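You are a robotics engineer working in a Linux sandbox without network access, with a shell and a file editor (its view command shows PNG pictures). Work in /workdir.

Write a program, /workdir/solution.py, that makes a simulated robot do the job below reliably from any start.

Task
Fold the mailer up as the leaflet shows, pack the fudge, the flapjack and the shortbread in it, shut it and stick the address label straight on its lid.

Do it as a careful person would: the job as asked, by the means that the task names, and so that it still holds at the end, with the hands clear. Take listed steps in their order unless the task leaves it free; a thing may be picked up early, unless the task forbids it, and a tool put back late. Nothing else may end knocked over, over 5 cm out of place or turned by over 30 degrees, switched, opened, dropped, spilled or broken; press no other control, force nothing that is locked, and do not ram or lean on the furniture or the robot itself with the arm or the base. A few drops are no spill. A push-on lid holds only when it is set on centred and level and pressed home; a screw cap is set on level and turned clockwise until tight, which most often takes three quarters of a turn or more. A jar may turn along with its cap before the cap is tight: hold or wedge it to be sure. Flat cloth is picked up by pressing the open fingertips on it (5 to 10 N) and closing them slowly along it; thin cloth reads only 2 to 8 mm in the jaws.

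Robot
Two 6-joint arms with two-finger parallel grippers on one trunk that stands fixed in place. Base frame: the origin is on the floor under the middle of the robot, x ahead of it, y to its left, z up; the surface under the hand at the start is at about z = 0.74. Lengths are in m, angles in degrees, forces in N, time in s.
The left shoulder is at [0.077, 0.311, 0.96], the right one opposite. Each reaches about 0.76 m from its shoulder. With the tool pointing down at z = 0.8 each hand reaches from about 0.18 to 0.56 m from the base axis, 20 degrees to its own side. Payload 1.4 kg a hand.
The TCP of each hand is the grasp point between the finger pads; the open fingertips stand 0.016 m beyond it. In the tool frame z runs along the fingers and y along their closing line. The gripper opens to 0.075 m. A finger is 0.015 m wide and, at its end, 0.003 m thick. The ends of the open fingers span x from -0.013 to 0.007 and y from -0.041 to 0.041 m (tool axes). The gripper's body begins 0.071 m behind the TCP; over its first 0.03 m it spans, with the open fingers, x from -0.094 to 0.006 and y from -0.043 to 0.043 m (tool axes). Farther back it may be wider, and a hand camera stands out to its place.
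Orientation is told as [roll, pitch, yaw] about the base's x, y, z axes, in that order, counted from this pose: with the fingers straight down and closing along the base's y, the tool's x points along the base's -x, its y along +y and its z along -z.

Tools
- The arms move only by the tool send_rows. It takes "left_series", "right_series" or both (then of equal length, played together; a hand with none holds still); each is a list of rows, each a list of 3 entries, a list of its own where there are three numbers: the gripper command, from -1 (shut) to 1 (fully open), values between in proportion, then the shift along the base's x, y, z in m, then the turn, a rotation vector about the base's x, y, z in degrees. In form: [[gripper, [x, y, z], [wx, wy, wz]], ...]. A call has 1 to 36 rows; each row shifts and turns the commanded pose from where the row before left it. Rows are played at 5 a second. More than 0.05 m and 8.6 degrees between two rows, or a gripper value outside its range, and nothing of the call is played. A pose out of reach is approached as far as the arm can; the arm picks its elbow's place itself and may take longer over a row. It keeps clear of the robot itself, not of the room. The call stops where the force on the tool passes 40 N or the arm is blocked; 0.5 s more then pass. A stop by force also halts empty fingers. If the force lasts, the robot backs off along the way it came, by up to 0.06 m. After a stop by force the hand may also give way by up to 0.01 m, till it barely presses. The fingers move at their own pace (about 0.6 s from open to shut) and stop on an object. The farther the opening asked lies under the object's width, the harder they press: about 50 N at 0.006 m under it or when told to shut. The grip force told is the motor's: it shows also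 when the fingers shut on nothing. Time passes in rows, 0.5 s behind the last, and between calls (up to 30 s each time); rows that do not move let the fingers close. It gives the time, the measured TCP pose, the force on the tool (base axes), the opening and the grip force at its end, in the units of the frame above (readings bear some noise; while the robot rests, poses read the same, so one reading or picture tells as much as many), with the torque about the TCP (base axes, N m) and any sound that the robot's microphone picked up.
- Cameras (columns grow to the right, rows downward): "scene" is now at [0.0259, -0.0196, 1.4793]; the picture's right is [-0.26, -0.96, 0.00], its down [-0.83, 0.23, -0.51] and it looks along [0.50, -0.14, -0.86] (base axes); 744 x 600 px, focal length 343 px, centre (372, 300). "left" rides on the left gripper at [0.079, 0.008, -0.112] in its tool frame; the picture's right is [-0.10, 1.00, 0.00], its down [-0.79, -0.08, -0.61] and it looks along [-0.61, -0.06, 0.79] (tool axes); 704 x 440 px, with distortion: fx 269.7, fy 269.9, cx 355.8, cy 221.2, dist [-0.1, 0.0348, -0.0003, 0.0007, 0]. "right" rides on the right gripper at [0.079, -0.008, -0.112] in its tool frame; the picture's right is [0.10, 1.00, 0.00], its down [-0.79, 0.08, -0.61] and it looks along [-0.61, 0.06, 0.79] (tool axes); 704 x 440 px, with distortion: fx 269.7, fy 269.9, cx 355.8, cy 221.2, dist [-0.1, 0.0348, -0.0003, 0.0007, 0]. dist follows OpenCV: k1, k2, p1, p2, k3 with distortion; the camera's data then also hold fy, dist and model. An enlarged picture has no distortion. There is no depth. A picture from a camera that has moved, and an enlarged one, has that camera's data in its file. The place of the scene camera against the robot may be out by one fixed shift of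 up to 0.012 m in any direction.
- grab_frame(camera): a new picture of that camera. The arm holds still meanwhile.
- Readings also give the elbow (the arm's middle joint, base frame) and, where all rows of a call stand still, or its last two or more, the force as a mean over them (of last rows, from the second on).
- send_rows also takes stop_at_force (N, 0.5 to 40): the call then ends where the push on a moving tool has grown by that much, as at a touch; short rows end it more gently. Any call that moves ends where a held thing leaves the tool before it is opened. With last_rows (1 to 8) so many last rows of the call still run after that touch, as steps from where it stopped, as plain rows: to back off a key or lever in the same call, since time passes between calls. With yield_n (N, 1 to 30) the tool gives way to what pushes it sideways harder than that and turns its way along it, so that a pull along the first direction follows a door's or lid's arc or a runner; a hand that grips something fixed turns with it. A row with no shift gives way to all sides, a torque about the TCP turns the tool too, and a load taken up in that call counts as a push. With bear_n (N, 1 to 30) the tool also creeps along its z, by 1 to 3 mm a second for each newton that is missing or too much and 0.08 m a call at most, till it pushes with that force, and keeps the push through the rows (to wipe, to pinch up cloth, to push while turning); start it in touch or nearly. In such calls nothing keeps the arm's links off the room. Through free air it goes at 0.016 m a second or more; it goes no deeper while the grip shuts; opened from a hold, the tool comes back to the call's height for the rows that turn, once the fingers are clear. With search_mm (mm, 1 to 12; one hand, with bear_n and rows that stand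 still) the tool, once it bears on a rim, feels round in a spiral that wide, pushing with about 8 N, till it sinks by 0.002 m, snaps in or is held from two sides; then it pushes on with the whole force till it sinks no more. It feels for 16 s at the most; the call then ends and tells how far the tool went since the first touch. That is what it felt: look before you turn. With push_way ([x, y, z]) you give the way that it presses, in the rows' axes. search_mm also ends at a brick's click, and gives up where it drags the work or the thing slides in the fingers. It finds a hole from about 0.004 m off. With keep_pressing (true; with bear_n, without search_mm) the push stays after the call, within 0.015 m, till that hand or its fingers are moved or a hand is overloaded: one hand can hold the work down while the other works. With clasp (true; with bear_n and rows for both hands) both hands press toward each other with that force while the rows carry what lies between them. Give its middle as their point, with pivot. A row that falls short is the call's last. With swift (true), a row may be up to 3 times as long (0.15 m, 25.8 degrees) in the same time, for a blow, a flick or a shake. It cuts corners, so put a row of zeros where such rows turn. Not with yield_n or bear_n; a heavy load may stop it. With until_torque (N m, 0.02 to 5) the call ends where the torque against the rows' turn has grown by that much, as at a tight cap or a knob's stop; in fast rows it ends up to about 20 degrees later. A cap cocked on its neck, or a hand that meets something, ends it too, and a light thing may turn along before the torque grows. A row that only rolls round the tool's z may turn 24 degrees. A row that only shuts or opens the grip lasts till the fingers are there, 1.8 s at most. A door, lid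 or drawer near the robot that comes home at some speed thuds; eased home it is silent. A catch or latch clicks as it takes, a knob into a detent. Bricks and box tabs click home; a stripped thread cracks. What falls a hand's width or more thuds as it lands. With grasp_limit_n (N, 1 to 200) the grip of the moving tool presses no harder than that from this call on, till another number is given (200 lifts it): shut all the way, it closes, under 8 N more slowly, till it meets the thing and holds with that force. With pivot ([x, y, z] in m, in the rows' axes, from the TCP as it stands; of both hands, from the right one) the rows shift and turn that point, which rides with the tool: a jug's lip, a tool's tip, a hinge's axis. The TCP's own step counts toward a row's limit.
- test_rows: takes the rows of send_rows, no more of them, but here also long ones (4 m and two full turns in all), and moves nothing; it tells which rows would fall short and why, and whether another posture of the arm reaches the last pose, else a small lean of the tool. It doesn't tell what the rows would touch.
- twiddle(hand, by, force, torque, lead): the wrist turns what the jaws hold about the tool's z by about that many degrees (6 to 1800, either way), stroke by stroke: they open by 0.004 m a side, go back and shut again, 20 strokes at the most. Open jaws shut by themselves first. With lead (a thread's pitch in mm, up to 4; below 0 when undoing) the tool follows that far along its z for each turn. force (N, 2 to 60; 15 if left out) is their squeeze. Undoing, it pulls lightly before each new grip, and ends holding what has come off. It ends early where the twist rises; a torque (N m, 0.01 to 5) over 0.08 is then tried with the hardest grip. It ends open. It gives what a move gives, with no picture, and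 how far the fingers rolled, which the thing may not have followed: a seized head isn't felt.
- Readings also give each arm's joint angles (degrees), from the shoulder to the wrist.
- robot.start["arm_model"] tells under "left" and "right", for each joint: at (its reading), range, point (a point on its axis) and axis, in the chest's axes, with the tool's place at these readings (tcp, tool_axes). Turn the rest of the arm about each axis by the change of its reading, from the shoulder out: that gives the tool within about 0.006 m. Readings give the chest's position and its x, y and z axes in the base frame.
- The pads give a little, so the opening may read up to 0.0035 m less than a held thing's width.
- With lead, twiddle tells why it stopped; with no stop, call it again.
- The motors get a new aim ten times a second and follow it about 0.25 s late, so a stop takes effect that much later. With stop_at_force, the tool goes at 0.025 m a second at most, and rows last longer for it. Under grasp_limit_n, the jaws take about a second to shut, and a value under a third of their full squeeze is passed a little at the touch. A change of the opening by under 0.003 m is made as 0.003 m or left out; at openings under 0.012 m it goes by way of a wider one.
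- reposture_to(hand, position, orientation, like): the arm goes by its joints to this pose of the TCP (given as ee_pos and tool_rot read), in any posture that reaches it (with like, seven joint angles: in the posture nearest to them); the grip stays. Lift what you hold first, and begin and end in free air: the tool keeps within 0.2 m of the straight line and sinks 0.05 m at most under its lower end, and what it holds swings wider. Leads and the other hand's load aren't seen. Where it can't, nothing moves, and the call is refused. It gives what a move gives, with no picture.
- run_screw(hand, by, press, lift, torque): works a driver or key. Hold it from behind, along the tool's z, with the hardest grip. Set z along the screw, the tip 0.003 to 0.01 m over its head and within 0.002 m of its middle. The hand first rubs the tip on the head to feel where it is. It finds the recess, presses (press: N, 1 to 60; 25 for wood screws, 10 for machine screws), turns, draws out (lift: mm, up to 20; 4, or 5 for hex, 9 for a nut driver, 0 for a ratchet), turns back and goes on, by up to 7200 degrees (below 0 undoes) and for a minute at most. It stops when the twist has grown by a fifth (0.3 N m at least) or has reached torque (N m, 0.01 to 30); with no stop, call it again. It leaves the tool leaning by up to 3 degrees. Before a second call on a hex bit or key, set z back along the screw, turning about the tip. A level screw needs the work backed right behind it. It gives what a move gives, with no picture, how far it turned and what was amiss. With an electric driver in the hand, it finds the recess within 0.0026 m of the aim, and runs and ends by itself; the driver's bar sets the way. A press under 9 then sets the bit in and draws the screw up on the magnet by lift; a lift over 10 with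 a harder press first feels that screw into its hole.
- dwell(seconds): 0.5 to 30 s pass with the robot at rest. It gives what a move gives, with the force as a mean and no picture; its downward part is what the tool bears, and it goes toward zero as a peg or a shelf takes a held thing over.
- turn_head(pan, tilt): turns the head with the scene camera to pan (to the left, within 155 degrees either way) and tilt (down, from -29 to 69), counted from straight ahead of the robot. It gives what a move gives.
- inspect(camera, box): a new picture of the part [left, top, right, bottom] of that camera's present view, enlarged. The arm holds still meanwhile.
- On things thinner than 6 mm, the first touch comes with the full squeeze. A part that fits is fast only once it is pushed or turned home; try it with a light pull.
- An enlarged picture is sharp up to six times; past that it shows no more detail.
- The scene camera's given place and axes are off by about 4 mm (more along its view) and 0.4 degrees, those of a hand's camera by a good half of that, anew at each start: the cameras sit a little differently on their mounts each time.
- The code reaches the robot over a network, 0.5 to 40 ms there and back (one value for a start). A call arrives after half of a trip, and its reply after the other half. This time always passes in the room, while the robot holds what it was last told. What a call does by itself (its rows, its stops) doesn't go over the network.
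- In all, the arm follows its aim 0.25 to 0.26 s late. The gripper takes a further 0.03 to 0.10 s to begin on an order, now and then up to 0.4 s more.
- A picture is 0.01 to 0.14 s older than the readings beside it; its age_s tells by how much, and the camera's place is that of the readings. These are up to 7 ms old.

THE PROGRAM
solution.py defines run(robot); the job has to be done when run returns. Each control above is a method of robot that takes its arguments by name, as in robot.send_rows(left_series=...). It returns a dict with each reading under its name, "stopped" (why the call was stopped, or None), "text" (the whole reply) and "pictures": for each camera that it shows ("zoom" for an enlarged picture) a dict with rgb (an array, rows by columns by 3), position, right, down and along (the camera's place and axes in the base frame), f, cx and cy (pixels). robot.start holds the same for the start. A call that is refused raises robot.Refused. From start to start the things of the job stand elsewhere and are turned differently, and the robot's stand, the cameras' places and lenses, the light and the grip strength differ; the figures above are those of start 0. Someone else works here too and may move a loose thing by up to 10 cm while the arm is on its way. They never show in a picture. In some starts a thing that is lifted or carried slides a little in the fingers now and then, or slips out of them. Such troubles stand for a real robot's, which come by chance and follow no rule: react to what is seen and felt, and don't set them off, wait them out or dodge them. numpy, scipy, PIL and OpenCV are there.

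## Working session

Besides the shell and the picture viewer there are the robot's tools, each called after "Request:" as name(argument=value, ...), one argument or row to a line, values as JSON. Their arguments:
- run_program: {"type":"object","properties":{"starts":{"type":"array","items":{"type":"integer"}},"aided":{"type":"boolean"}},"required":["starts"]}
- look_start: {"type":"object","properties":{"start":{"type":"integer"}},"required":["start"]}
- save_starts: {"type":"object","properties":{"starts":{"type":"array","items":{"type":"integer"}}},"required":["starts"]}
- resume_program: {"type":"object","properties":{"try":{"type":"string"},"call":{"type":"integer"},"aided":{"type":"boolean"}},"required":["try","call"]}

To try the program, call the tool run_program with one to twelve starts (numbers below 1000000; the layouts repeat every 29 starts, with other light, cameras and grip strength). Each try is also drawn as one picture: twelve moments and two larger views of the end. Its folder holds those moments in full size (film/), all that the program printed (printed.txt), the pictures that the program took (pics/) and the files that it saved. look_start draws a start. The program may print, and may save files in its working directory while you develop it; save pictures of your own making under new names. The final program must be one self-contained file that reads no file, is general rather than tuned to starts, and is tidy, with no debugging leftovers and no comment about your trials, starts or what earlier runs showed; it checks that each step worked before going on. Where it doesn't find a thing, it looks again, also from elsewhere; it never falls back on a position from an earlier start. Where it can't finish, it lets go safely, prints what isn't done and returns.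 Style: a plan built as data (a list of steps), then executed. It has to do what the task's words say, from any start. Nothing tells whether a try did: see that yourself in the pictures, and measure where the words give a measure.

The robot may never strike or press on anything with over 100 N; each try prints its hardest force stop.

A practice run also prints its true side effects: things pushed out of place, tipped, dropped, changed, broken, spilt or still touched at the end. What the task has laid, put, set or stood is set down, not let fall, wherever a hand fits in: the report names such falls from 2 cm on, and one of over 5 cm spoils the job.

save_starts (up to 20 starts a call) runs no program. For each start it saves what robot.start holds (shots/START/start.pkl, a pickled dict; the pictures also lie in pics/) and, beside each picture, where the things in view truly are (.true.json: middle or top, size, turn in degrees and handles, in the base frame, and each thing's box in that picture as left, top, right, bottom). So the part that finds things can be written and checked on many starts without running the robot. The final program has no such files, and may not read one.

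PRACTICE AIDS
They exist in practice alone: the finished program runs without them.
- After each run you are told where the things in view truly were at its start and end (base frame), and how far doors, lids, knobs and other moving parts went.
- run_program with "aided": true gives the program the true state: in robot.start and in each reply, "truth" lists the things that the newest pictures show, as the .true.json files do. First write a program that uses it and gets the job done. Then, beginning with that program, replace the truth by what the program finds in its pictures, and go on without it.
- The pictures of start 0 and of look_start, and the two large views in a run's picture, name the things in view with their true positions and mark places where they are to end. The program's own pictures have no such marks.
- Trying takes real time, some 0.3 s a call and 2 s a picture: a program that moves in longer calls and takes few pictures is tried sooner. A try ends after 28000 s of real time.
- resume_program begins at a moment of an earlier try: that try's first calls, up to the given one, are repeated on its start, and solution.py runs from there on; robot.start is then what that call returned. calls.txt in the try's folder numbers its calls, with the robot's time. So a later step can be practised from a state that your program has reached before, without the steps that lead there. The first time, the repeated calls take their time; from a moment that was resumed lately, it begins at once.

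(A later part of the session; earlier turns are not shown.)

Request:
run_program(
  starts=[20,21,22,23,24,25,26,27,28],
)

```text
start 20: the program ran to its end; ended at 679 s after 391 calls; force stops 0; side effects: none; picture: runs/113_start20/film.png
truly, at the start (base frame, m): mailer middle [0.454, -0.004, 0.741], turned -116.0 degrees; fudge middle [0.443, 0.372, 0.756], turned -98.0 degrees; mailer inside top [0.458, -0.006, 0.743], turned -116.0 degrees; flapjack middle [0.529, 0.365, 0.756], turned -95.0 degrees; shortbread middle [0.616, 0.358, 0.756], turned -92.0 degrees; address label middle [0.483, -0.347, 0.815], turned -64.0 degrees; orange t-shirt middle [0.421, 0.561, 0.751], its own corners (two of the hem, then the upper outer ends) [[0.54, 0.585, 0.753], [0.538, 0.52, 0.749], [0.452, 0.491, 0.749], [0.453, 0.634, 0.751]], the middle of its top edge [0.546, 0.564, 0.748], 27% lying open; label feeder middle [0.518, -0.331, 0.777], turned -64.0 degrees; mailer right inner wall middle [0.363, -0.191, 0.741], turned to 0.0 degrees (shut 90.0, open 0.0); mailer right wall top middle [0.379, -0.157, 0.741], turned to 0.0 degrees (shut 90.0, open 0.0); mailer right outer wall middle [0.396, -0.123, 0.741], turned to 0.0 degrees (shut 90.0, open 0.0); mailer right back ear middle [0.485, -0.156, 0.741], turned to 0.0 degrees (shut 90.0, open 0.0); home bakes board middle [0.529, 0.365, 0.744], turned -95.0 degrees; mailer right front ear middle [0.315, -0.073, 0.741], turned to -0.0 degrees (shut 90.0, open 0.0); mailer right lid wing middle [0.576, -0.189, 0.741], turned to 0.0 degrees (shut 90.0, open 0.0)
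truly, at the end (base frame, m): mailer middle [0.448, -0.031, 0.741], turned -91.0 degrees; shortbread middle [0.445, -0.029, 0.751], turned 179.0 degrees; address label middle [0.449, -0.054, 0.81], turned -89.0 degrees; label feeder middle [0.518, -0.331, 0.777], turned -64.0 degrees; mailer right wall top middle [0.447, -0.126, 0.811], turned to 82.3 degrees (shut 90.0, open 0.0); orange t-shirt middle [0.421, 0.561, 0.751], its own corners (two of the hem, then the upper outer ends) [[0.54, 0.585, 0.753], [0.538, 0.52, 0.749], [0.452, 0.491, 0.749], [0.453, 0.634, 0.751]], the middle of its top edge [0.546, 0.564, 0.748], 27% lying open; home bakes board middle [0.528, 0.365, 0.744], turned -95.0 degrees; mailer right front ear middle [0.413, -0.126, 0.775], turned to 89.6 degrees (shut 90.0, open 0.0); mailer right outer wall middle [0.447, -0.129, 0.776], turned to 89.7 degrees (shut 90.0, open 0.0); mailer right inner wall middle [0.447, -0.123, 0.777], turned to 98.0 degrees (shut 90.0, open 0.0); mailer right lid wing middle [0.448, -0.119, 0.782], turned to 88.1 degrees (shut 90.0, open 0.0); mailer left wall top middle [0.449, 0.064, 0.811], turned to 87.0 degrees (shut 90.0, open 0.0); mailer left front ear middle [0.415, 0.065, 0.775], turned to 89.5 degrees (shut 90.0, open 0.0); mailer left outer wall middle [0.449, 0.068, 0.776], turned to 89.6 degrees (shut 90.0, open 0.0); mailer left inner wall middle [0.449, 0.061, 0.777], turned to 93.2 degrees (shut 90.0, open 0.0); mailer left lid wing middle [0.45, 0.057, 0.782], turned to 88.3 degrees (shut 90.0, open 0.0)
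truly, parts that move: mailer right inner wall turns from 90 (shut) to 0 (open) degrees: 0 at the start, -0.1 to 110.8 on the way, 98 at the end; mailer right wall top turns from 90 (shut) to 0 (open) degrees: 0 at the start, -0.1 to 99.2 on the way, 82.3 at the end; mailer right outer wall turns from 90 (shut) to 0 (open) degrees: 0 at the start, -2 to 90.3 on the way, 89.7 at the end; mailer right back ear turns from 90 (shut) to 0 (open) degrees: 0 at the start, -21.8 to 164.6 on the way, 89.6 at the end; mailer right front ear turns from 90 (shut) to 0 (open) degrees: -0 at the start, -0 to 145 on the way, 89.6 at the end; mailer right lid wing turns from 90 (shut) to 0 (open) degrees: 0 at the start, -0.3 to 93.1 on the way, 88.1 at the end; mailer left front ear turns from 90 (shut) to 0 (open) degrees: -0 at the start, -0 to 136.5 on the way, 89.5 at the end; mailer left inner wall turns from 90 (shut) to 0 (open) degrees: 0 at the start, 0 to 104.6 on the way, 93.2 at the end
The label lies 1.3 degrees off straight.
The mailer is folded, packed, shut and labelled.

start 21: the program ran to its end; ended at 701 s after 413 calls; force stops 0; side effects: none; picture: runs/113_start21/film.png
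truly, at the start (base frame, m): mailer middle [0.385, 0.051, 0.741], turned -112.0 degrees; fudge middle [0.38, 0.371, 0.756], turned -103.0 degrees; mailer inside top [0.389, 0.05, 0.743], turned -112.0 degrees; flapjack middle [0.466, 0.356, 0.756], turned -100.0 degrees; shortbread middle [0.551, 0.34, 0.756], turned -97.0 degrees; address label middle [0.445, -0.359, 0.815], turned -101.0 degrees; mailer right front ear middle [0.252, -0.027, 0.741], turned to -0.0 degrees (shut 90.0, open 0.0); mailer right outer wall middle [0.336, -0.072, 0.741], turned to 0.0 degrees (shut 90.0, open 0.0); mailer right wall top middle [0.322, -0.107, 0.741], turned to 0.0 degrees (shut 90.0, open 0.0); mailer front wall middle [0.296, 0.087, 0.741], turned to 0.0 degrees (shut 90.0, open 0.0); mailer right inner wall middle [0.308, -0.142, 0.741], turned to 0.0 degrees (shut 90.0, open 0.0); mailer left front ear middle [0.342, 0.2, 0.741], turned to -0.0 degrees (shut 90.0, open 0.0); mailer right back ear middle [0.428, -0.097, 0.741], turned to 0.0 degrees (shut 90.0, open 0.0); mailer left outer wall middle [0.434, 0.175, 0.741], turned to 0.0 degrees (shut 90.0, open 0.0); mailer left wall top middle [0.448, 0.21, 0.741], turned to 0.0 degrees (shut 90.0, open 0.0); mailer left inner wall middle [0.462, 0.245, 0.741], turned to 0.0 degrees (shut 90.0, open 0.0)
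truly, at the end (base frame, m): mailer middle [0.455, -0.041, 0.741], turned -90.0 degrees; shortbread middle [0.458, -0.038, 0.751], turned 179.0 degrees; address label middle [0.458, -0.06, 0.81], turned -91.0 degrees; home bakes board middle [0.466, 0.356, 0.744], turned -100.0 degrees; label feeder middle [0.482, -0.366, 0.777], turned -101.0 degrees; orange t-shirt middle [0.37, 0.561, 0.751], its own corners (two of the hem, then the upper outer ends) [[0.49, 0.585, 0.753], [0.488, 0.52, 0.749], [0.402, 0.491, 0.749], [0.403, 0.634, 0.751]], the middle of its top edge [0.495, 0.564, 0.748], 27% lying open; mailer right wall top middle [0.456, -0.136, 0.811], turned to 83.1 degrees (shut 90.0, open 0.0); mailer right front ear middle [0.421, -0.136, 0.775], turned to 89.6 degrees (shut 90.0, open 0.0); mailer right outer wall middle [0.456, -0.139, 0.776], turned to 89.7 degrees (shut 90.0, open 0.0); mailer right inner wall middle [0.456, -0.133, 0.777], turned to 97.2 degrees (shut 90.0, open 0.0); mailer right lid wing middle [0.456, -0.129, 0.782], turned to 88.2 degrees (shut 90.0, open 0.0); mailer left wall top middle [0.455, 0.054, 0.811], turned to 83.0 degrees (shut 90.0, open 0.0); mailer left front ear middle [0.421, 0.054, 0.775], turned to 89.5 degrees (shut 90.0, open 0.0); mailer left outer wall middle [0.455, 0.058, 0.776], turned to 89.7 degrees (shut 90.0, open 0.0); mailer left inner wall middle [0.455, 0.051, 0.777], turned to 96.6 degrees (shut 90.0, open 0.0); mailer left lid wing middle [0.456, 0.047, 0.782], turned to 88.9 degrees (shut 90.0, open 0.0)
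truly, parts that move: mailer right front ear turns from 90 (shut) to 0 (open) degrees: -0 at the start, -0 to 143.7 on the way, 89.6 at the end; mailer right outer wall turns from 90 (shut) to 0 (open) degrees: 0 at the start, -2.2 to 90.4 on the way, 89.7 at the end; mailer right wall top turns from 90 (shut) to 0 (open) degrees: 0 at the start, -0.1 to 99.3 on the way, 83.1 at the end; mailer front wall turns from 90 (shut) to 0 (open) degrees: 0 at the start, -38.4 to 91.6 on the way, 89.3 at the end; mailer right inner wall turns from 90 (shut) to 0 (open) degrees: 0 at the start, -0.1 to 105.9 on the way, 97.2 at the end; mailer left front ear turns from 90 (shut) to 0 (open) degrees: -0 at the start, -0 to 135.2 on the way, 89.5 at the end; mailer right back ear turns from 90 (shut) to 0 (open) degrees: 0 at the start, -21.9 to 163.2 on the way, 89.6 at the end; mailer left outer wall turns from 90 (shut) to 0 (open) degrees: 0 at the start, -1.8 to 90.3 on the way, 89.7 at the end
The label lies 0.8 degrees off straight.
The mailer is folded, packed, shut and labelled.

start 22: the program ran to its end; ended at 719 s after 433 calls; force stops 0; side effects: none; picture: runs/113_start22/film.png
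truly, at the start (base frame, m): mailer middle [0.45, -0.088, 0.741], turned -109.0 degrees; fudge middle [0.563, 0.306, 0.756], turned 78.0 degrees; mailer inside top [0.454, -0.09, 0.743], turned -109.0 degrees; flapjack middle [0.478, 0.319, 0.756], turned 81.0 degrees; shortbread middle [0.392, 0.333, 0.756], turned 84.0 degrees; address label middle [0.444, -0.428, 0.815], turned -79.0 degrees; orange t-shirt middle [0.421, 0.511, 0.751], its own corners (two of the hem, then the upper outer ends) [[0.54, 0.535, 0.753], [0.538, 0.47, 0.749], [0.452, 0.441, 0.749], [0.453, 0.584, 0.751]], the middle of its top edge [0.546, 0.514, 0.748], 27% lying open; label feeder middle [0.482, -0.421, 0.777], turned -79.0 degrees; mailer right inner wall middle [0.38, -0.285, 0.741], turned to 0.0 degrees (shut 90.0, open 0.0); home bakes board middle [0.478, 0.319, 0.744], turned 81.0 degrees; mailer right wall top middle [0.393, -0.25, 0.741], turned to 0.0 degrees (shut 90.0, open 0.0); mailer right outer wall middle [0.405, -0.214, 0.741], turned to 0.0 degrees (shut 90.0, open 0.0); mailer right front ear middle [0.32, -0.172, 0.741], turned to -0.0 degrees (shut 90.0, open 0.0); mailer right back ear middle [0.498, -0.236, 0.741], turned to 0.0 degrees (shut 90.0, open 0.0)
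truly, at the end (base frame, m): mailer middle [0.442, -0.025, 0.741], turned -90.0 degrees; mailer inside top [0.446, -0.025, 0.743], turned -90.0 degrees; shortbread middle [0.445, -0.026, 0.751], turned 179.0 degrees; address label middle [0.441, -0.048, 0.81], turned -90.0 degrees; label feeder middle [0.482, -0.421, 0.777], turned -79.0 degrees; home bakes board middle [0.478, 0.319, 0.744], turned 81.0 degrees; orange t-shirt middle [0.421, 0.511, 0.751], its own corners (two of the hem, then the upper outer ends) [[0.54, 0.535, 0.753], [0.538, 0.47, 0.749], [0.452, 0.441, 0.749], [0.453, 0.584, 0.751]], the middle of its top edge [0.546, 0.514, 0.748], 27% lying open; mailer right wall top middle [0.441, -0.121, 0.811], turned to 83.9 degrees (shut 90.0, open 0.0); mailer right front ear middle [0.407, -0.12, 0.775], turned to 89.6 degrees (shut 90.0, open 0.0); mailer right outer wall middle [0.441, -0.124, 0.776], turned to 89.7 degrees (shut 90.0, open 0.0); mailer right inner wall middle [0.441, -0.117, 0.777], turned to 96.4 degrees (shut 90.0, open 0.0); mailer right lid wing middle [0.442, -0.113, 0.782], turned to 88.1 degrees (shut 90.0, open 0.0); mailer left wall top middle [0.442, 0.07, 0.81], turned to 90.6 degrees (shut 90.0, open 0.0); mailer left front ear middle [0.408, 0.07, 0.775], turned to 89.5 degrees (shut 90.0, open 0.0); mailer left outer wall middle [0.442, 0.073, 0.776], turned to 89.6 degrees (shut 90.0, open 0.0); mailer left inner wall middle [0.442, 0.066, 0.776], turned to 89.2 degrees (shut 90.0, open 0.0)
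truly, parts that move: mailer right inner wall turns from 90 (shut) to 0 (open) degrees: 0 at the start, -0.2 to 110.6 on the way, 96.4 at the end; mailer right wall top turns from 90 (shut) to 0 (open) degrees: 0 at the start, -0.1 to 99.1 on the way, 83.9 at the end; mailer right outer wall turns from 90 (shut) to 0 (open) degrees: 0 at the start, -2.3 to 90.3 on the way, 89.7 at the end; mailer right front ear turns from 90 (shut) to 0 (open) degrees: -0 at the start, -0 to 141.8 on the way, 89.6 at the end; mailer right back ear turns from 90 (shut) to 0 (open) degrees: 0 at the start, -21.1 to 163.4 on the way, 89.6 at the end; mailer front wall turns from 90 (shut) to 0 (open) degrees: 0 at the start, -41.7 to 91.9 on the way, 89.2 at the end; mailer left front ear turns from 90 (shut) to 0 (open) degrees: -0 at the start, -0 to 139.8 on the way, 89.5 at the end; mailer left outer wall turns from 90 (shut) to 0 (open) degrees: 0 at the start, -2.1 to 90.3 on the way, 89.6 at the end
Trying to pack the flapjack: the arm was stopped: out of reach.
Trying to pack the flapjack: the arm was stopped: out of reach.
The label lies 1.1 degrees off straight.
The mailer is folded, packed, shut and labelled.

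start 23: the program ran to its end; ended at 712 s after 428 calls; force stops 0; side effects: none; picture: runs/113_start23/film.png
truly, at the start (base frame, m): mailer middle [0.361, -0.069, 0.741], turned -114.0 degrees; fudge middle [0.325, 0.246, 0.756], turned -92.0 degrees; mailer inside top [0.365, -0.071, 0.743], turned -114.0 degrees; flapjack middle [0.412, 0.247, 0.756], turned -89.0 degrees; shortbread middle [0.499, 0.248, 0.756], turned -86.0 degrees; address label middle [0.401, -0.394, 0.815], turned -119.0 degrees; mailer right outer wall middle [0.307, -0.191, 0.741], turned to 0.0 degrees (shut 90.0, open 0.0); mailer front wall middle [0.274, -0.03, 0.741], turned to 0.0 degrees (shut 90.0, open 0.0); mailer right front ear middle [0.225, -0.142, 0.741], turned to -0.0 degrees (shut 90.0, open 0.0); mailer right wall top middle [0.292, -0.225, 0.741], turned to 0.0 degrees (shut 90.0, open 0.0); mailer back wall middle [0.449, -0.109, 0.741], turned to -0.0 degrees (shut 90.0, open 0.0); mailer right back ear middle [0.398, -0.22, 0.741], turned to 0.0 degrees (shut 90.0, open 0.0); mailer right inner wall middle [0.276, -0.259, 0.741], turned to 0.0 degrees (shut 90.0, open 0.0); orange t-shirt middle [0.321, 0.461, 0.751], its own corners (two of the hem, then the upper outer ends) [[0.44, 0.485, 0.753], [0.438, 0.42, 0.749], [0.352, 0.391, 0.749], [0.353, 0.534, 0.751]], the middle of its top edge [0.446, 0.464, 0.748], 27% lying open; mailer left outer wall middle [0.416, 0.052, 0.741], turned to 0.0 degrees (shut 90.0, open 0.0); mailer left front ear middle [0.325, 0.081, 0.741], turned to -0.0 degrees (shut 90.0, open 0.0)
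truly, at the end (base frame, m): mailer middle [0.457, -0.021, 0.741], turned -89.0 degrees; mailer inside top [0.461, -0.021, 0.743], turned -89.0 degrees; shortbread middle [0.463, -0.023, 0.751], turned 0.0 degrees; address label middle [0.456, -0.042, 0.81], turned -89.0 degrees; orange t-shirt middle [0.321, 0.461, 0.751], its own corners (two of the hem, then the upper outer ends) [[0.44, 0.485, 0.753], [0.438, 0.42, 0.749], [0.352, 0.391, 0.749], [0.353, 0.534, 0.751]], the middle of its top edge [0.446, 0.464, 0.748], 27% lying open; label feeder middle [0.435, -0.413, 0.777], turned -119.0 degrees; home bakes board middle [0.412, 0.247, 0.744], turned -89.0 degrees; mailer right wall top middle [0.458, -0.116, 0.811], turned to 83.1 degrees (shut 90.0, open 0.0); mailer right front ear middle [0.424, -0.116, 0.775], turned to 89.6 degrees (shut 90.0, open 0.0); mailer right outer wall middle [0.458, -0.119, 0.776], turned to 89.7 degrees (shut 90.0, open 0.0); mailer right inner wall middle [0.458, -0.113, 0.777], turned to 97.2 degrees (shut 90.0, open 0.0); mailer right lid wing middle [0.459, -0.109, 0.782], turned to 88.1 degrees (shut 90.0, open 0.0); mailer left wall top middle [0.456, 0.074, 0.81], turned to 93.4 degrees (shut 90.0, open 0.0); mailer left front ear middle [0.422, 0.074, 0.775], turned to 89.5 degrees (shut 90.0, open 0.0); mailer left outer wall middle [0.456, 0.078, 0.776], turned to 89.6 degrees (shut 90.0, open 0.0); mailer left inner wall middle [0.456, 0.071, 0.776], turned to 86.4 degrees (shut 90.0, open 0.0)
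truly, parts that move: mailer right outer wall turns from 90 (shut) to 0 (open) degrees: 0 at the start, -1.8 to 90.3 on the way, 89.7 at the end; mailer front wall turns from 90 (shut) to 0 (open) degrees: 0 at the start, -37.1 to 93.7 on the way, 89.3 at the end; mailer right front ear turns from 90 (shut) to 0 (open) degrees: -0 at the start, -0 to 141.3 on the way, 89.6 at the end; mailer right wall top turns from 90 (shut) to 0 (open) degrees: 0 at the start, -0.1 to 99.4 on the way, 83.1 at the end; mailer back wall turns from 90 (shut) to 0 (open) degrees: -0 at the start, -0.1 to 151.8 on the way, 91.1 at the end; mailer right back ear turns from 90 (shut) to 0 (open) degrees: 0 at the start, -22.9 to 159.2 on the way, 89.6 at the end; mailer right inner wall turns from 90 (shut) to 0 (open) degrees: 0 at the start, -0.1 to 103.5 on the way, 97.2 at the end; mailer left outer wall turns from 90 (shut) to 0 (open) degrees: 0 at the start, -1.5 to 90.3 on the way, 89.6 at the end
The label lies 1.3 degrees off straight.
The mailer is folded, packed, shut and labelled.

start 24: the program ran to its end; ended at 712 s after 421 calls; force stops 0; side effects: none; picture: runs/113_start24/film.png
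truly, at the start (base frame, m): mailer middle [0.371, 0.006, 0.741], turned -69.0 degrees; fudge middle [0.236, 0.362, 0.756], turned -93.0 degrees; mailer inside top [0.375, 0.007, 0.743], turned -69.0 degrees; flapjack middle [0.323, 0.362, 0.756], turned -90.0 degrees; shortbread middle [0.41, 0.362, 0.756], turned -87.0 degrees; address label middle [0.348, -0.354, 0.815], turned -85.0 degrees; label feeder middle [0.386, -0.351, 0.777], turned -85.0 degrees; mailer left inner wall middle [0.298, 0.2, 0.741], turned to 0.0 degrees (shut 90.0, open 0.0); mailer left wall top middle [0.312, 0.166, 0.741], turned to 0.0 degrees (shut 90.0, open 0.0); home bakes board middle [0.323, 0.362, 0.744], turned -90.0 degrees; mailer left outer wall middle [0.325, 0.13, 0.741], turned to 0.0 degrees (shut 90.0, open 0.0); mailer left back ear middle [0.417, 0.154, 0.741], turned to 0.0 degrees (shut 90.0, open 0.0); mailer left front ear middle [0.24, 0.087, 0.741], turned to -0.0 degrees (shut 90.0, open 0.0); mailer right inner wall middle [0.444, -0.189, 0.741], turned to 0.0 degrees (shut 90.0, open 0.0); mailer left lid wing middle [0.511, 0.178, 0.741], turned to 0.0 degrees (shut 90.0, open 0.0); mailer right front ear middle [0.326, -0.142, 0.741], turned to -0.0 degrees (shut 90.0, open 0.0)
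truly, at the end (base frame, m): mailer middle [0.457, -0.017, 0.741], turned -91.0 degrees; shortbread middle [0.462, -0.018, 0.751], turned 3.0 degrees; address label middle [0.456, -0.042, 0.81], turned -90.0 degrees; label feeder middle [0.386, -0.351, 0.777], turned -85.0 degrees; home bakes board middle [0.327, 0.369, 0.744], turned -89.0 degrees; orange t-shirt middle [0.321, 0.561, 0.751], its own corners (two of the hem, then the upper outer ends) [[0.44, 0.585, 0.753], [0.438, 0.52, 0.749], [0.352, 0.491, 0.749], [0.353, 0.634, 0.751]], the middle of its top edge [0.446, 0.564, 0.748], 27% lying open; mailer right wall top middle [0.456, -0.112, 0.81], turned to 92.5 degrees (shut 90.0, open 0.0); mailer right front ear middle [0.422, -0.112, 0.775], turned to 89.5 degrees (shut 90.0, open 0.0); mailer right outer wall middle [0.456, -0.116, 0.776], turned to 89.6 degrees (shut 90.0, open 0.0); mailer right lid wing middle [0.457, -0.105, 0.782], turned to 88.1 degrees (shut 90.0, open 0.0); mailer right inner wall middle [0.456, -0.109, 0.776], turned to 87.9 degrees (shut 90.0, open 0.0); mailer right back ear middle [0.489, -0.113, 0.774], turned to 89.6 degrees (shut 90.0, open 0.0); mailer left wall top middle [0.459, 0.078, 0.811], turned to 82.9 degrees (shut 90.0, open 0.0); mailer left front ear middle [0.424, 0.078, 0.775], turned to 89.5 degrees (shut 90.0, open 0.0); mailer left outer wall middle [0.459, 0.081, 0.776], turned to 89.6 degrees (shut 90.0, open 0.0); mailer left inner wall middle [0.459, 0.074, 0.777], turned to 96.6 degrees (shut 90.0, open 0.0)
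truly, parts that move: mailer left inner wall turns from 90 (shut) to 0 (open) degrees: 0 at the start, 0 to 110.2 on the way, 96.6 at the end; mailer left wall top turns from 90 (shut) to 0 (open) degrees: 0 at the start, -0.1 to 98.8 on the way, 82.9 at the end; mailer left outer wall turns from 90 (shut) to 0 (open) degrees: 0 at the start, -1.2 to 90.3 on the way, 89.6 at the end; mailer left back ear turns from 90 (shut) to 0 (open) degrees: 0 at the start, -51.1 to 158.7 on the way, 89.6 at the end; mailer left front ear turns from 90 (shut) to 0 (open) degrees: -0 at the start, -0 to 142.2 on the way, 89.5 at the end; mailer right inner wall turns from 90 (shut) to 0 (open) degrees: 0 at the start, 0 to 109 on the way, 87.9 at the end; mailer left lid wing turns from 90 (shut) to 0 (open) degrees: 0 at the start, 0 to 92.4 on the way, 89 at the end; mailer right front ear turns from 90 (shut) to 0 (open) degrees: -0 at the start, -0 to 142 on the way, 89.5 at the end
Trying to pack the fudge: the fudge is not firmly in the jaws.
The label lies 0.4 degrees off straight.
The mailer is folded, packed, shut and labelled.

start 25: the program ran to its end; ended at 664 s after 388 calls; force stops 0; side effects: none; picture: runs/113_start25/film.png
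truly, at the start (base frame, m): mailer middle [0.459, -0.076, 0.741], turned -114.0 degrees; fudge middle [0.384, 0.26, 0.756], turned -86.0 degrees; mailer inside top [0.463, -0.078, 0.743], turned -114.0 degrees; flapjack middle [0.47, 0.271, 0.756], turned -83.0 degrees; shortbread middle [0.556, 0.282, 0.756], turned -80.0 degrees; address label middle [0.496, -0.398, 0.815], turned -123.0 degrees; mailer right front ear middle [0.324, -0.151, 0.741], turned to -0.0 degrees (shut 90.0, open 0.0); mailer front wall middle [0.372, -0.038, 0.741], turned to 0.0 degrees (shut 90.0, open 0.0); mailer right outer wall middle [0.406, -0.198, 0.741], turned to 0.0 degrees (shut 90.0, open 0.0); mailer right wall top middle [0.391, -0.233, 0.741], turned to 0.0 degrees (shut 90.0, open 0.0); orange t-shirt middle [0.421, 0.461, 0.751], its own corners (two of the hem, then the upper outer ends) [[0.54, 0.485, 0.753], [0.538, 0.42, 0.749], [0.452, 0.391, 0.749], [0.453, 0.534, 0.751]], the middle of its top edge [0.546, 0.464, 0.748], 27% lying open; mailer right inner wall middle [0.376, -0.267, 0.741], turned to 0.0 degrees (shut 90.0, open 0.0); mailer left front ear middle [0.422, 0.074, 0.741], turned to -0.0 degrees (shut 90.0, open 0.0); mailer right back ear middle [0.497, -0.227, 0.741], turned to 0.0 degrees (shut 90.0, open 0.0); mailer back wall middle [0.547, -0.115, 0.741], turned to -0.0 degrees (shut 90.0, open 0.0); mailer left outer wall middle [0.513, 0.046, 0.741], turned to 0.0 degrees (shut 90.0, open 0.0)
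truly, at the end (base frame, m): mailer middle [0.441, -0.022, 0.741], turned -90.0 degrees; shortbread middle [0.444, -0.024, 0.751], turned 0.0 degrees; address label middle [0.45, -0.043, 0.81], turned -90.0 degrees; orange t-shirt middle [0.421, 0.461, 0.751], its own corners (two of the hem, then the upper outer ends) [[0.54, 0.485, 0.753], [0.538, 0.42, 0.749], [0.452, 0.391, 0.749], [0.453, 0.534, 0.751]], the middle of its top edge [0.546, 0.464, 0.748], 27% lying open; home bakes board middle [0.47, 0.271, 0.744], turned -83.0 degrees; label feeder middle [0.527, -0.419, 0.777], turned -123.0 degrees; mailer right wall top middle [0.442, -0.117, 0.811], turned to 85.9 degrees (shut 90.0, open 0.0); mailer right front ear middle [0.408, -0.118, 0.775], turned to 89.5 degrees (shut 90.0, open 0.0); mailer right outer wall middle [0.442, -0.121, 0.776], turned to 89.7 degrees (shut 90.0, open 0.0); mailer right inner wall middle [0.442, -0.114, 0.777], turned to 94.5 degrees (shut 90.0, open 0.0); mailer right lid wing middle [0.443, -0.11, 0.782], turned to 88.1 degrees (shut 90.0, open 0.0); mailer left wall top middle [0.44, 0.073, 0.811], turned to 88.1 degrees (shut 90.0, open 0.0); mailer left front ear middle [0.406, 0.073, 0.775], turned to 89.5 degrees (shut 90.0, open 0.0); mailer left outer wall middle [0.44, 0.076, 0.776], turned to 89.6 degrees (shut 90.0, open 0.0); mailer left inner wall middle [0.44, 0.07, 0.777], turned to 92.2 degrees (shut 90.0, open 0.0); mailer left lid wing middle [0.441, 0.066, 0.782], turned to 88.2 degrees (shut 90.0, open 0.0)
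truly, parts that move: mailer right front ear turns from 90 (shut) to 0 (open) degrees: -0 at the start, -0 to 145.2 on the way, 89.5 at the end; mailer front wall turns from 90 (shut) to 0 (open) degrees: 0 at the start, -36.7 to 91.6 on the way, 89.3 at the end; mailer right outer wall turns from 90 (shut) to 0 (open) degrees: 0 at the start, -2 to 90.4 on the way, 89.7 at the end; mailer right wall top turns from 90 (shut) to 0 (open) degrees: 0 at the start, -0.1 to 99.1 on the way, 85.9 at the end; mailer right inner wall turns from 90 (shut) to 0 (open) degrees: 0 at the start, -0.1 to 110.6 on the way, 94.5 at the end; mailer left front ear turns from 90 (shut) to 0 (open) degrees: -0 at the start, -0 to 139.1 on the way, 89.5 at the end; mailer right back ear turns from 90 (shut) to 0 (open) degrees: 0 at the start, -22.2 to 163.5 on the way, 89.6 at the end; mailer back wall turns from 90 (shut) to 0 (open) degrees: -0 at the start, -0.1 to 151.5 on the way, 91.1 at the end
The label lies 0.7 degrees off straight.
The mailer is folded, packed, shut and labelled.

start 26: the program ran to its end; ended at 714 s after 418 calls; force stops 0; side effects: none; picture: runs/113_start26/film.png
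truly, at the start (base frame, m): mailer middle [0.365, 0.017, 0.741], turned -72.0 degrees; fudge middle [0.492, 0.433, 0.756], turned 89.0 degrees; mailer inside top [0.369, 0.018, 0.743], turned -72.0 degrees; flapjack middle [0.405, 0.43, 0.756], turned 92.0 degrees; shortbread middle [0.318, 0.427, 0.756], turned 95.0 degrees; address label middle [0.361, -0.319, 0.815], turned -83.0 degrees; mailer front wall middle [0.274, -0.013, 0.741], turned to 0.0 degrees (shut 90.0, open 0.0); orange t-shirt middle [0.321, 0.611, 0.751], its own corners (two of the hem, then the upper outer ends) [[0.44, 0.635, 0.753], [0.438, 0.57, 0.749], [0.352, 0.541, 0.749], [0.353, 0.684, 0.751]], the middle of its top edge [0.446, 0.614, 0.748], 27% lying open; mailer left front ear middle [0.237, 0.104, 0.741], turned to -0.0 degrees (shut 90.0, open 0.0); mailer right front ear middle [0.313, -0.129, 0.741], turned to -0.0 degrees (shut 90.0, open 0.0); mailer left outer wall middle [0.324, 0.143, 0.741], turned to 0.0 degrees (shut 90.0, open 0.0); mailer right outer wall middle [0.407, -0.11, 0.741], turned to 0.0 degrees (shut 90.0, open 0.0); mailer left wall top middle [0.312, 0.179, 0.741], turned to 0.0 degrees (shut 90.0, open 0.0); mailer back wall middle [0.457, 0.046, 0.741], turned to -0.0 degrees (shut 90.0, open 0.0); mailer right wall top middle [0.418, -0.146, 0.741], turned to 0.0 degrees (shut 90.0, open 0.0); mailer left back ear middle [0.417, 0.162, 0.741], turned to 0.0 degrees (shut 90.0, open 0.0)
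truly, at the end (base frame, m): mailer middle [0.449, -0.027, 0.741], turned -90.0 degrees; shortbread middle [0.449, -0.028, 0.751], turned 0.0 degrees; address label middle [0.449, -0.048, 0.81], turned -91.0 degrees; label feeder middle [0.398, -0.314, 0.777], turned -83.0 degrees; home bakes board middle [0.405, 0.43, 0.744], turned 92.0 degrees; mailer right wall top middle [0.448, -0.122, 0.811], turned to 83.6 degrees (shut 90.0, open 0.0); mailer right front ear middle [0.414, -0.122, 0.775], turned to 89.6 degrees (shut 90.0, open 0.0); orange t-shirt middle [0.321, 0.611, 0.751], its own corners (two of the hem, then the upper outer ends) [[0.44, 0.635, 0.753], [0.438, 0.57, 0.749], [0.352, 0.541, 0.749], [0.353, 0.684, 0.751]], the middle of its top edge [0.446, 0.614, 0.748], 27% lying open; mailer right outer wall middle [0.448, -0.125, 0.776], turned to 89.7 degrees (shut 90.0, open 0.0); mailer right inner wall middle [0.448, -0.119, 0.777], turned to 96.8 degrees (shut 90.0, open 0.0); mailer right lid wing middle [0.449, -0.115, 0.782], turned to 88.1 degrees (shut 90.0, open 0.0); mailer left wall top middle [0.45, 0.068, 0.811], turned to 85.8 degrees (shut 90.0, open 0.0); mailer left front ear middle [0.415, 0.068, 0.775], turned to 89.5 degrees (shut 90.0, open 0.0); mailer left outer wall middle [0.45, 0.072, 0.776], turned to 89.7 degrees (shut 90.0, open 0.0); mailer left inner wall middle [0.45, 0.065, 0.777], turned to 94.4 degrees (shut 90.0, open 0.0); mailer left lid wing middle [0.45, 0.061, 0.782], turned to 88.2 degrees (shut 90.0, open 0.0)
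truly, parts that move: mailer front wall turns from 90 (shut) to 0 (open) degrees: 0 at the start, -36.6 to 95.2 on the way, 89.3 at the end; mailer left front ear turns from 90 (shut) to 0 (open) degrees: -0 at the start, -0 to 137.3 on the way, 89.5 at the end; mailer right front ear turns from 90 (shut) to 0 (open) degrees: -0 at the start, -0 to 143.9 on the way, 89.6 at the end; mailer left outer wall turns from 90 (shut) to 0 (open) degrees: 0 at the start, -1.5 to 90.4 on the way, 89.7 at the end; mailer right outer wall turns from 90 (shut) to 0 (open) degrees: 0 at the start, -1.6 to 90.3 on the way, 89.7 at the end; mailer left wall top turns from 90 (shut) to 0 (open) degrees: 0 at the start, -0.1 to 99.1 on the way, 85.8 at the end; mailer back wall turns from 90 (shut) to 0 (open) degrees: -0 at the start, -0.1 to 151.2 on the way, 91.1 at the end; mailer right wall top turns from 90 (shut) to 0 (open) degrees: 0 at the start, 0 to 99.2 on the way, 83.6 at the end
Trying to pack the flapjack: the flapjack is not firmly in the jaws.
The label lies 0.5 degrees off straight.
The mailer is folded, packed, shut and labelled.

start 27: the program ran to its end; ended at 692 s after 401 calls; force stops 0; side effects: none; picture: runs/113_start27/film.png
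truly, at the start (base frame, m): mailer middle [0.353, -0.042, 0.741], turned -79.0 degrees; fudge middle [0.342, 0.29, 0.756], turned -84.0 degrees; mailer inside top [0.357, -0.041, 0.743], turned -79.0 degrees; flapjack middle [0.428, 0.303, 0.756], turned -81.0 degrees; shortbread middle [0.514, 0.316, 0.756], turned -78.0 degrees; address label middle [0.369, -0.378, 0.815], turned -103.0 degrees; orange t-shirt middle [0.321, 0.511, 0.751], its own corners (two of the hem, then the upper outer ends) [[0.44, 0.535, 0.753], [0.438, 0.47, 0.749], [0.352, 0.441, 0.749], [0.353, 0.584, 0.751]], the middle of its top edge [0.446, 0.514, 0.748], 27% lying open; mailer right front ear middle [0.285, -0.181, 0.741], turned to -0.0 degrees (shut 90.0, open 0.0); mailer front wall middle [0.259, -0.061, 0.741], turned to 0.0 degrees (shut 90.0, open 0.0); mailer right outer wall middle [0.38, -0.172, 0.741], turned to 0.0 degrees (shut 90.0, open 0.0); mailer right wall top middle [0.387, -0.209, 0.741], turned to 0.0 degrees (shut 90.0, open 0.0); mailer right inner wall middle [0.394, -0.246, 0.741], turned to 0.0 degrees (shut 90.0, open 0.0); mailer right back ear middle [0.47, -0.143, 0.741], turned to 0.0 degrees (shut 90.0, open 0.0); mailer back wall middle [0.447, -0.023, 0.741], turned to -0.0 degrees (shut 90.0, open 0.0); mailer left front ear middle [0.236, 0.06, 0.741], turned to -0.0 degrees (shut 90.0, open 0.0); mailer left outer wall middle [0.327, 0.089, 0.741], turned to 0.0 degrees (shut 90.0, open 0.0)
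truly, at the end (base frame, m): mailer middle [0.45, -0.019, 0.741], turned -90.0 degrees; shortbread middle [0.45, -0.021, 0.751], turned 1.0 degrees; address label middle [0.455, -0.043, 0.81], turned -88.0 degrees; label feeder middle [0.406, -0.386, 0.777], turned -103.0 degrees; orange t-shirt middle [0.321, 0.511, 0.751], its own corners (two of the hem, then the upper outer ends) [[0.44, 0.535, 0.753], [0.438, 0.47, 0.749], [0.352, 0.441, 0.749], [0.353, 0.584, 0.751]], the middle of its top edge [0.446, 0.514, 0.748], 27% lying open; home bakes board middle [0.428, 0.303, 0.744], turned -81.0 degrees; mailer right wall top middle [0.45, -0.114, 0.811], turned to 86.1 degrees (shut 90.0, open 0.0); mailer right front ear middle [0.416, -0.114, 0.775], turned to 89.5 degrees (shut 90.0, open 0.0); mailer right outer wall middle [0.45, -0.117, 0.776], turned to 89.7 degrees (shut 90.0, open 0.0); mailer right inner wall middle [0.45, -0.11, 0.777], turned to 94.2 degrees (shut 90.0, open 0.0); mailer right lid wing middle [0.451, -0.106, 0.782], turned to 88.2 degrees (shut 90.0, open 0.0); mailer left wall top middle [0.449, 0.077, 0.811], turned to 85.7 degrees (shut 90.0, open 0.0); mailer left front ear middle [0.415, 0.076, 0.775], turned to 89.5 degrees (shut 90.0, open 0.0); mailer left outer wall middle [0.449, 0.08, 0.776], turned to 89.6 degrees (shut 90.0, open 0.0); mailer left inner wall middle [0.449, 0.073, 0.777], turned to 93.7 degrees (shut 90.0, open 0.0); mailer left lid wing middle [0.45, 0.069, 0.782], turned to 89.1 degrees (shut 90.0, open 0.0)
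truly, parts that move: mailer right front ear turns from 90 (shut) to 0 (open) degrees: -0 at the start, -0 to 141.2 on the way, 89.5 at the end; mailer front wall turns from 90 (shut) to 0 (open) degrees: 0 at the start, -38 to 91.4 on the way, 89.3 at the end; mailer right outer wall turns from 90 (shut) to 0 (open) degrees: 0 at the start, -2.1 to 90.3 on the way, 89.7 at the end; mailer right wall top turns from 90 (shut) to 0 (open) degrees: 0 at the start, 0 to 99.3 on the way, 86.1 at the end; mailer right inner wall turns from 90 (shut) to 0 (open) degrees: 0 at the start, 0 to 104.4 on the way, 94.2 at the end; mailer right back ear turns from 90 (shut) to 0 (open) degrees: 0 at the start, -21.7 to 164.3 on the way, 89.6 at the end; mailer back wall turns from 90 (shut) to 0 (open) degrees: -0 at the start, -0.1 to 151.3 on the way, 91.1 at the end; mailer left front ear turns from 90 (shut) to 0 (open) degrees: -0 at the start, -0 to 140.2 on the way, 89.5 at the end
The label lies 2.2 degrees off straight.
The mailer is folded, packed, shut and labelled.

start 28: the program ran to its end; ended at 675 s after 399 calls; force stops 0; side effects: none; picture: runs/113_start28/film.png
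truly, at the start (base frame, m): mailer middle [0.421, -0.082, 0.741], turned -90.0 degrees; fudge middle [0.38, 0.242, 0.756], turned -96.0 degrees; mailer inside top [0.425, -0.082, 0.743], turned -90.0 degrees; flapjack middle [0.467, 0.238, 0.756], turned -93.0 degrees; shortbread middle [0.553, 0.234, 0.756], turned -90.0 degrees; address label middle [0.44, -0.415, 0.815], turned -60.0 degrees; mailer front wall middle [0.325, -0.082, 0.741], turned to 0.0 degrees (shut 90.0, open 0.0); mailer right front ear middle [0.326, -0.204, 0.741], turned to -0.0 degrees (shut 90.0, open 0.0); mailer right outer wall middle [0.42, -0.215, 0.741], turned to 0.0 degrees (shut 90.0, open 0.0); mailer left front ear middle [0.327, 0.041, 0.741], turned to -0.0 degrees (shut 90.0, open 0.0); mailer right wall top middle [0.42, -0.253, 0.741], turned to 0.0 degrees (shut 90.0, open 0.0); mailer left outer wall middle [0.422, 0.051, 0.741], turned to 0.0 degrees (shut 90.0, open 0.0); mailer back wall middle [0.517, -0.083, 0.741], turned to -0.0 degrees (shut 90.0, open 0.0); mailer right inner wall middle [0.42, -0.291, 0.741], turned to 0.0 degrees (shut 90.0, open 0.0); mailer left wall top middle [0.422, 0.088, 0.741], turned to 0.0 degrees (shut 90.0, open 0.0); mailer left inner wall middle [0.422, 0.126, 0.741], turned to 0.0 degrees (shut 90.0, open 0.0)
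truly, at the end (base frame, m): mailer middle [0.454, -0.03, 0.741], turned -88.0 degrees; mailer inside top [0.458, -0.03, 0.743], turned -88.0 degrees; shortbread middle [0.457, -0.031, 0.751], turned 1.0 degrees; address label middle [0.454, -0.053, 0.81], turned -88.0 degrees; orange t-shirt middle [0.371, 0.461, 0.751], its own corners (two of the hem, then the upper outer ends) [[0.49, 0.485, 0.753], [0.488, 0.42, 0.749], [0.402, 0.391, 0.749], [0.403, 0.534, 0.751]], the middle of its top edge [0.496, 0.464, 0.748], 27% lying open; label feeder middle [0.473, -0.396, 0.777], turned -60.0 degrees; home bakes board middle [0.467, 0.238, 0.744], turned -93.0 degrees; mailer right wall top middle [0.457, -0.125, 0.811], turned to 83.5 degrees (shut 90.0, open 0.0); mailer right front ear middle [0.423, -0.127, 0.775], turned to 89.6 degrees (shut 90.0, open 0.0); mailer right outer wall middle [0.457, -0.129, 0.776], turned to 89.7 degrees (shut 90.0, open 0.0); mailer right inner wall middle [0.457, -0.122, 0.777], turned to 96.7 degrees (shut 90.0, open 0.0); mailer right lid wing middle [0.458, -0.118, 0.782], turned to 88.2 degrees (shut 90.0, open 0.0); mailer left wall top middle [0.451, 0.065, 0.811], turned to 85.1 degrees (shut 90.0, open 0.0); mailer left front ear middle [0.417, 0.064, 0.775], turned to 89.6 degrees (shut 90.0, open 0.0); mailer left outer wall middle [0.451, 0.068, 0.776], turned to 89.7 degrees (shut 90.0, open 0.0); mailer left inner wall middle [0.451, 0.061, 0.777], turned to 95.2 degrees (shut 90.0, open 0.0)
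truly, parts that move: mailer front wall turns from 90 (shut) to 0 (open) degrees: 0 at the start, -37.6 to 91.6 on the way, 89.3 at the end; mailer right front ear turns from 90 (shut) to 0 (open) degrees: -0 at the start, -0 to 143.2 on the way, 89.6 at the end; mailer right outer wall turns from 90 (shut) to 0 (open) degrees: 0 at the start, -1.9 to 90.4 on the way, 89.7 at the end; mailer left front ear turns from 90 (shut) to 0 (open) degrees: -0 at the start, -0 to 136.2 on the way, 89.6 at the end; mailer right wall top turns from 90 (shut) to 0 (open) degrees: 0 at the start, -0.1 to 99.3 on the way, 83.5 at the end; mailer left outer wall turns from 90 (shut) to 0 (open) degrees: 0 at the start, -1.8 to 90.4 on the way, 89.7 at the end; mailer back wall turns from 90 (shut) to 0 (open) degrees: -0 at the start, -0.1 to 152.3 on the way, 91.1 at the end; mailer right inner wall turns from 90 (shut) to 0 (open) degrees: 0 at the start, -0.1 to 110.1 on the way, 96.7 at the end
The label lies 0.3 degrees off straight.
The mailer is folded, packed, shut and labelled.
```

```bash
cd /workdir; cp solution.py final_v1.py; ls runs/113_start22 runs/113_start22/film; cat mont.py; for s in 20 21 22 23 24 25 26 27 28; do ls runs/113_start$s/pics/*zoom.png | tail -1; done > /tmp/l; python3 mont.py 3 520 $(cat /tmp/l); head -5 runs/113_start22/calls.txt | cut -c1-300; grep -n -i "reach" runs/113_start22/calls.txt | cut -c1-400
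```

```text
runs/113_start22:
calls.txt
film
film.png
pics
printed.txt
solution.py

runs/113_start22/film:
00_0s.png
01_27s.png
02_46s.png
03_87s.png
04_137s.png
05_200s.png
06_320s.png
07_419s.png
08_488s.png
09_572s.png
10_644s.png
11_719s.png
import sys
from PIL import Image, ImageDraw
def mont(files,out,cols=3,w=600):
    ims=[Image.open(f).convert('RGB') for f in files]
    h=max(int(i.height*w/i.width) for i in ims)
    rows=(len(ims)+cols-1)//cols
    W=Image.new('RGB',(cols*w,rows*h))
    for k,i in enumerate(ims):
        i=i.resize((w,int(i.height*w/i.width)),Image.LANCZOS); ImageDraw.Draw(i).text((3,3),files[k].split('/')[-1][:-4],fill=(255,255,0))
        W.paste(i,((k%cols)*w,(k//cols)*h))
    W.save(out)
if __name__=='__main__':
    import os
    if os.path.exists('pics/m.png'): os.remove('pics/m.png')
    mont(sys.argv[3:],'pics/m.png',int(sys.argv[1]),int(sys.argv[2]))
1 2.0 s send_rows
2 2.8 s reposture_to
3 3.5 s reposture_to
4 4.6 s turn_head
5 4.7 s grab_frame
```

View /workdir/pics/m.png

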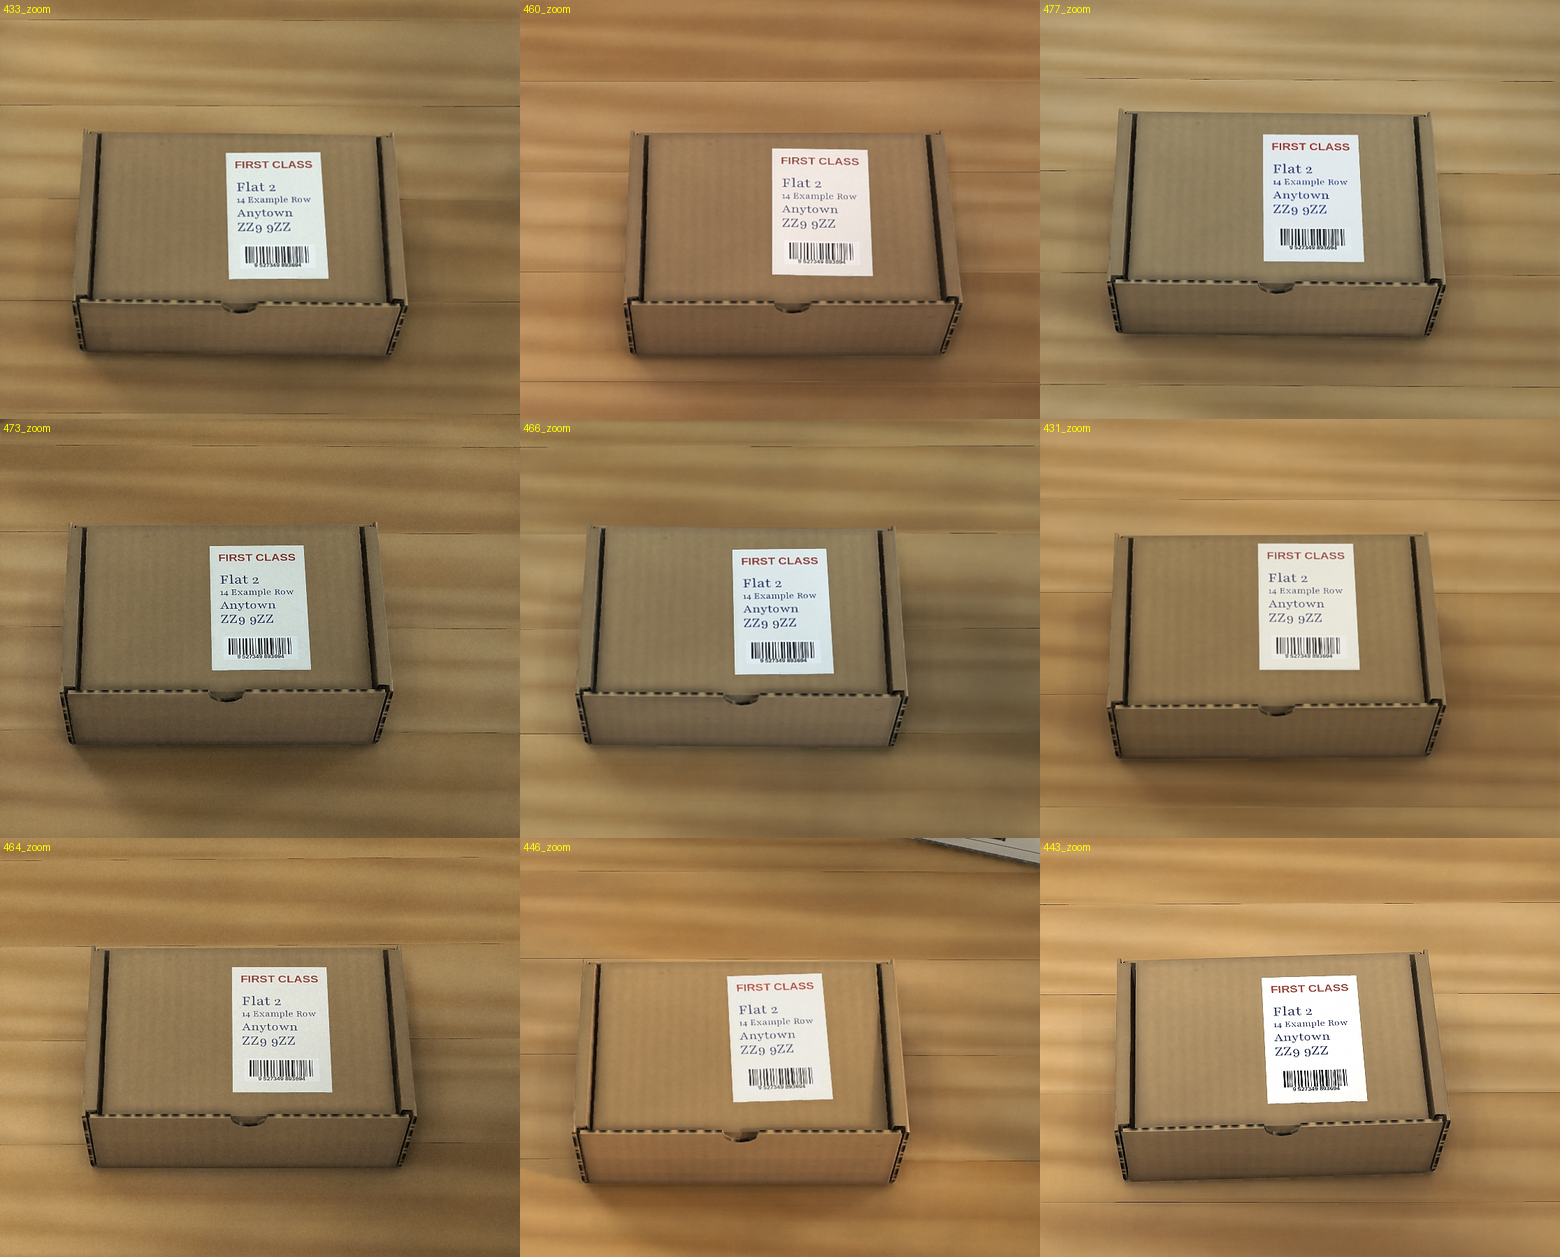

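```bash
cd /workdir; for s in 20 21 22 23 24 25 26 27 28; do ls runs/113_start$s/pics/*zoom.png | tail -16 | head -1; done > /tmp/l; python3 mont.py 3 440 $(cat /tmp/l); cp pics/m.png pics/m1.png; for s in 22 24 26; do ls runs/113_start$s/pics | grep png | awk '$1>"240"' | head -70 | tr '\n' ' ' | sed 's/.png//g'; echo; done
```

```text
243_zoom 250_zoom 252_zoom 253_scene 254_zoom 255_zoom 257_left 265_zoom 276_zoom 278_zoom 279_scene 280_zoom 281_zoom 283_left 285_scene 286_zoom 287_zoom 289_left 298_zoom 300_zoom 301_scene 302_zoom 303_zoom 305_left 313_zoom 321_zoom 331_zoom 332_scene 333_zoom 334_zoom 336_left 346_zoom 355_zoom 357_zoom 365_zoom 377_zoom 387_zoom 400_zoom 401_zoom 426_zoom 427_zoom 428_zoom 430_scene 431_zoom 433_right 444_zoom 446_zoom 458_zoom 459_zoom 460_zoom 461_zoom 476_zoom 477_zoom 
240_scene 241_zoom 242_zoom 244_left 261_zoom 263_zoom 264_scene 265_zoom 266_zoom 268_left 276_zoom 285_zoom 287_zoom 288_scene 289_zoom 290_zoom 292_left 300_zoom 309_zoom 319_zoom 320_scene 321_zoom 322_zoom 324_left 332_zoom 342_zoom 344_zoom 352_zoom 363_zoom 372_zoom 387_zoom 388_zoom 415_zoom 416_zoom 417_zoom 419_scene 420_zoom 422_right 431_zoom 433_zoom 447_zoom 448_zoom 449_zoom 450_zoom 465_zoom 466_zoom 
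240_scene 241_zoom 242_zoom 244_left 253_zoom 261_zoom 263_zoom 264_scene 265_zoom 266_zoom 268_left 282_zoom 284_zoom 285_scene 286_zoom 287_zoom 289_left 297_zoom 307_zoom 316_zoom 317_scene 318_zoom 319_zoom 321_left 329_zoom 339_zoom 341_zoom 349_zoom 359_zoom 371_zoom 385_zoom 386_zoom 414_zoom 415_zoom 416_zoom 418_scene 419_zoom 421_right 432_zoom 434_zoom 445_zoom 446_zoom 447_zoom 448_zoom 463_zoom 464_zoom 
```

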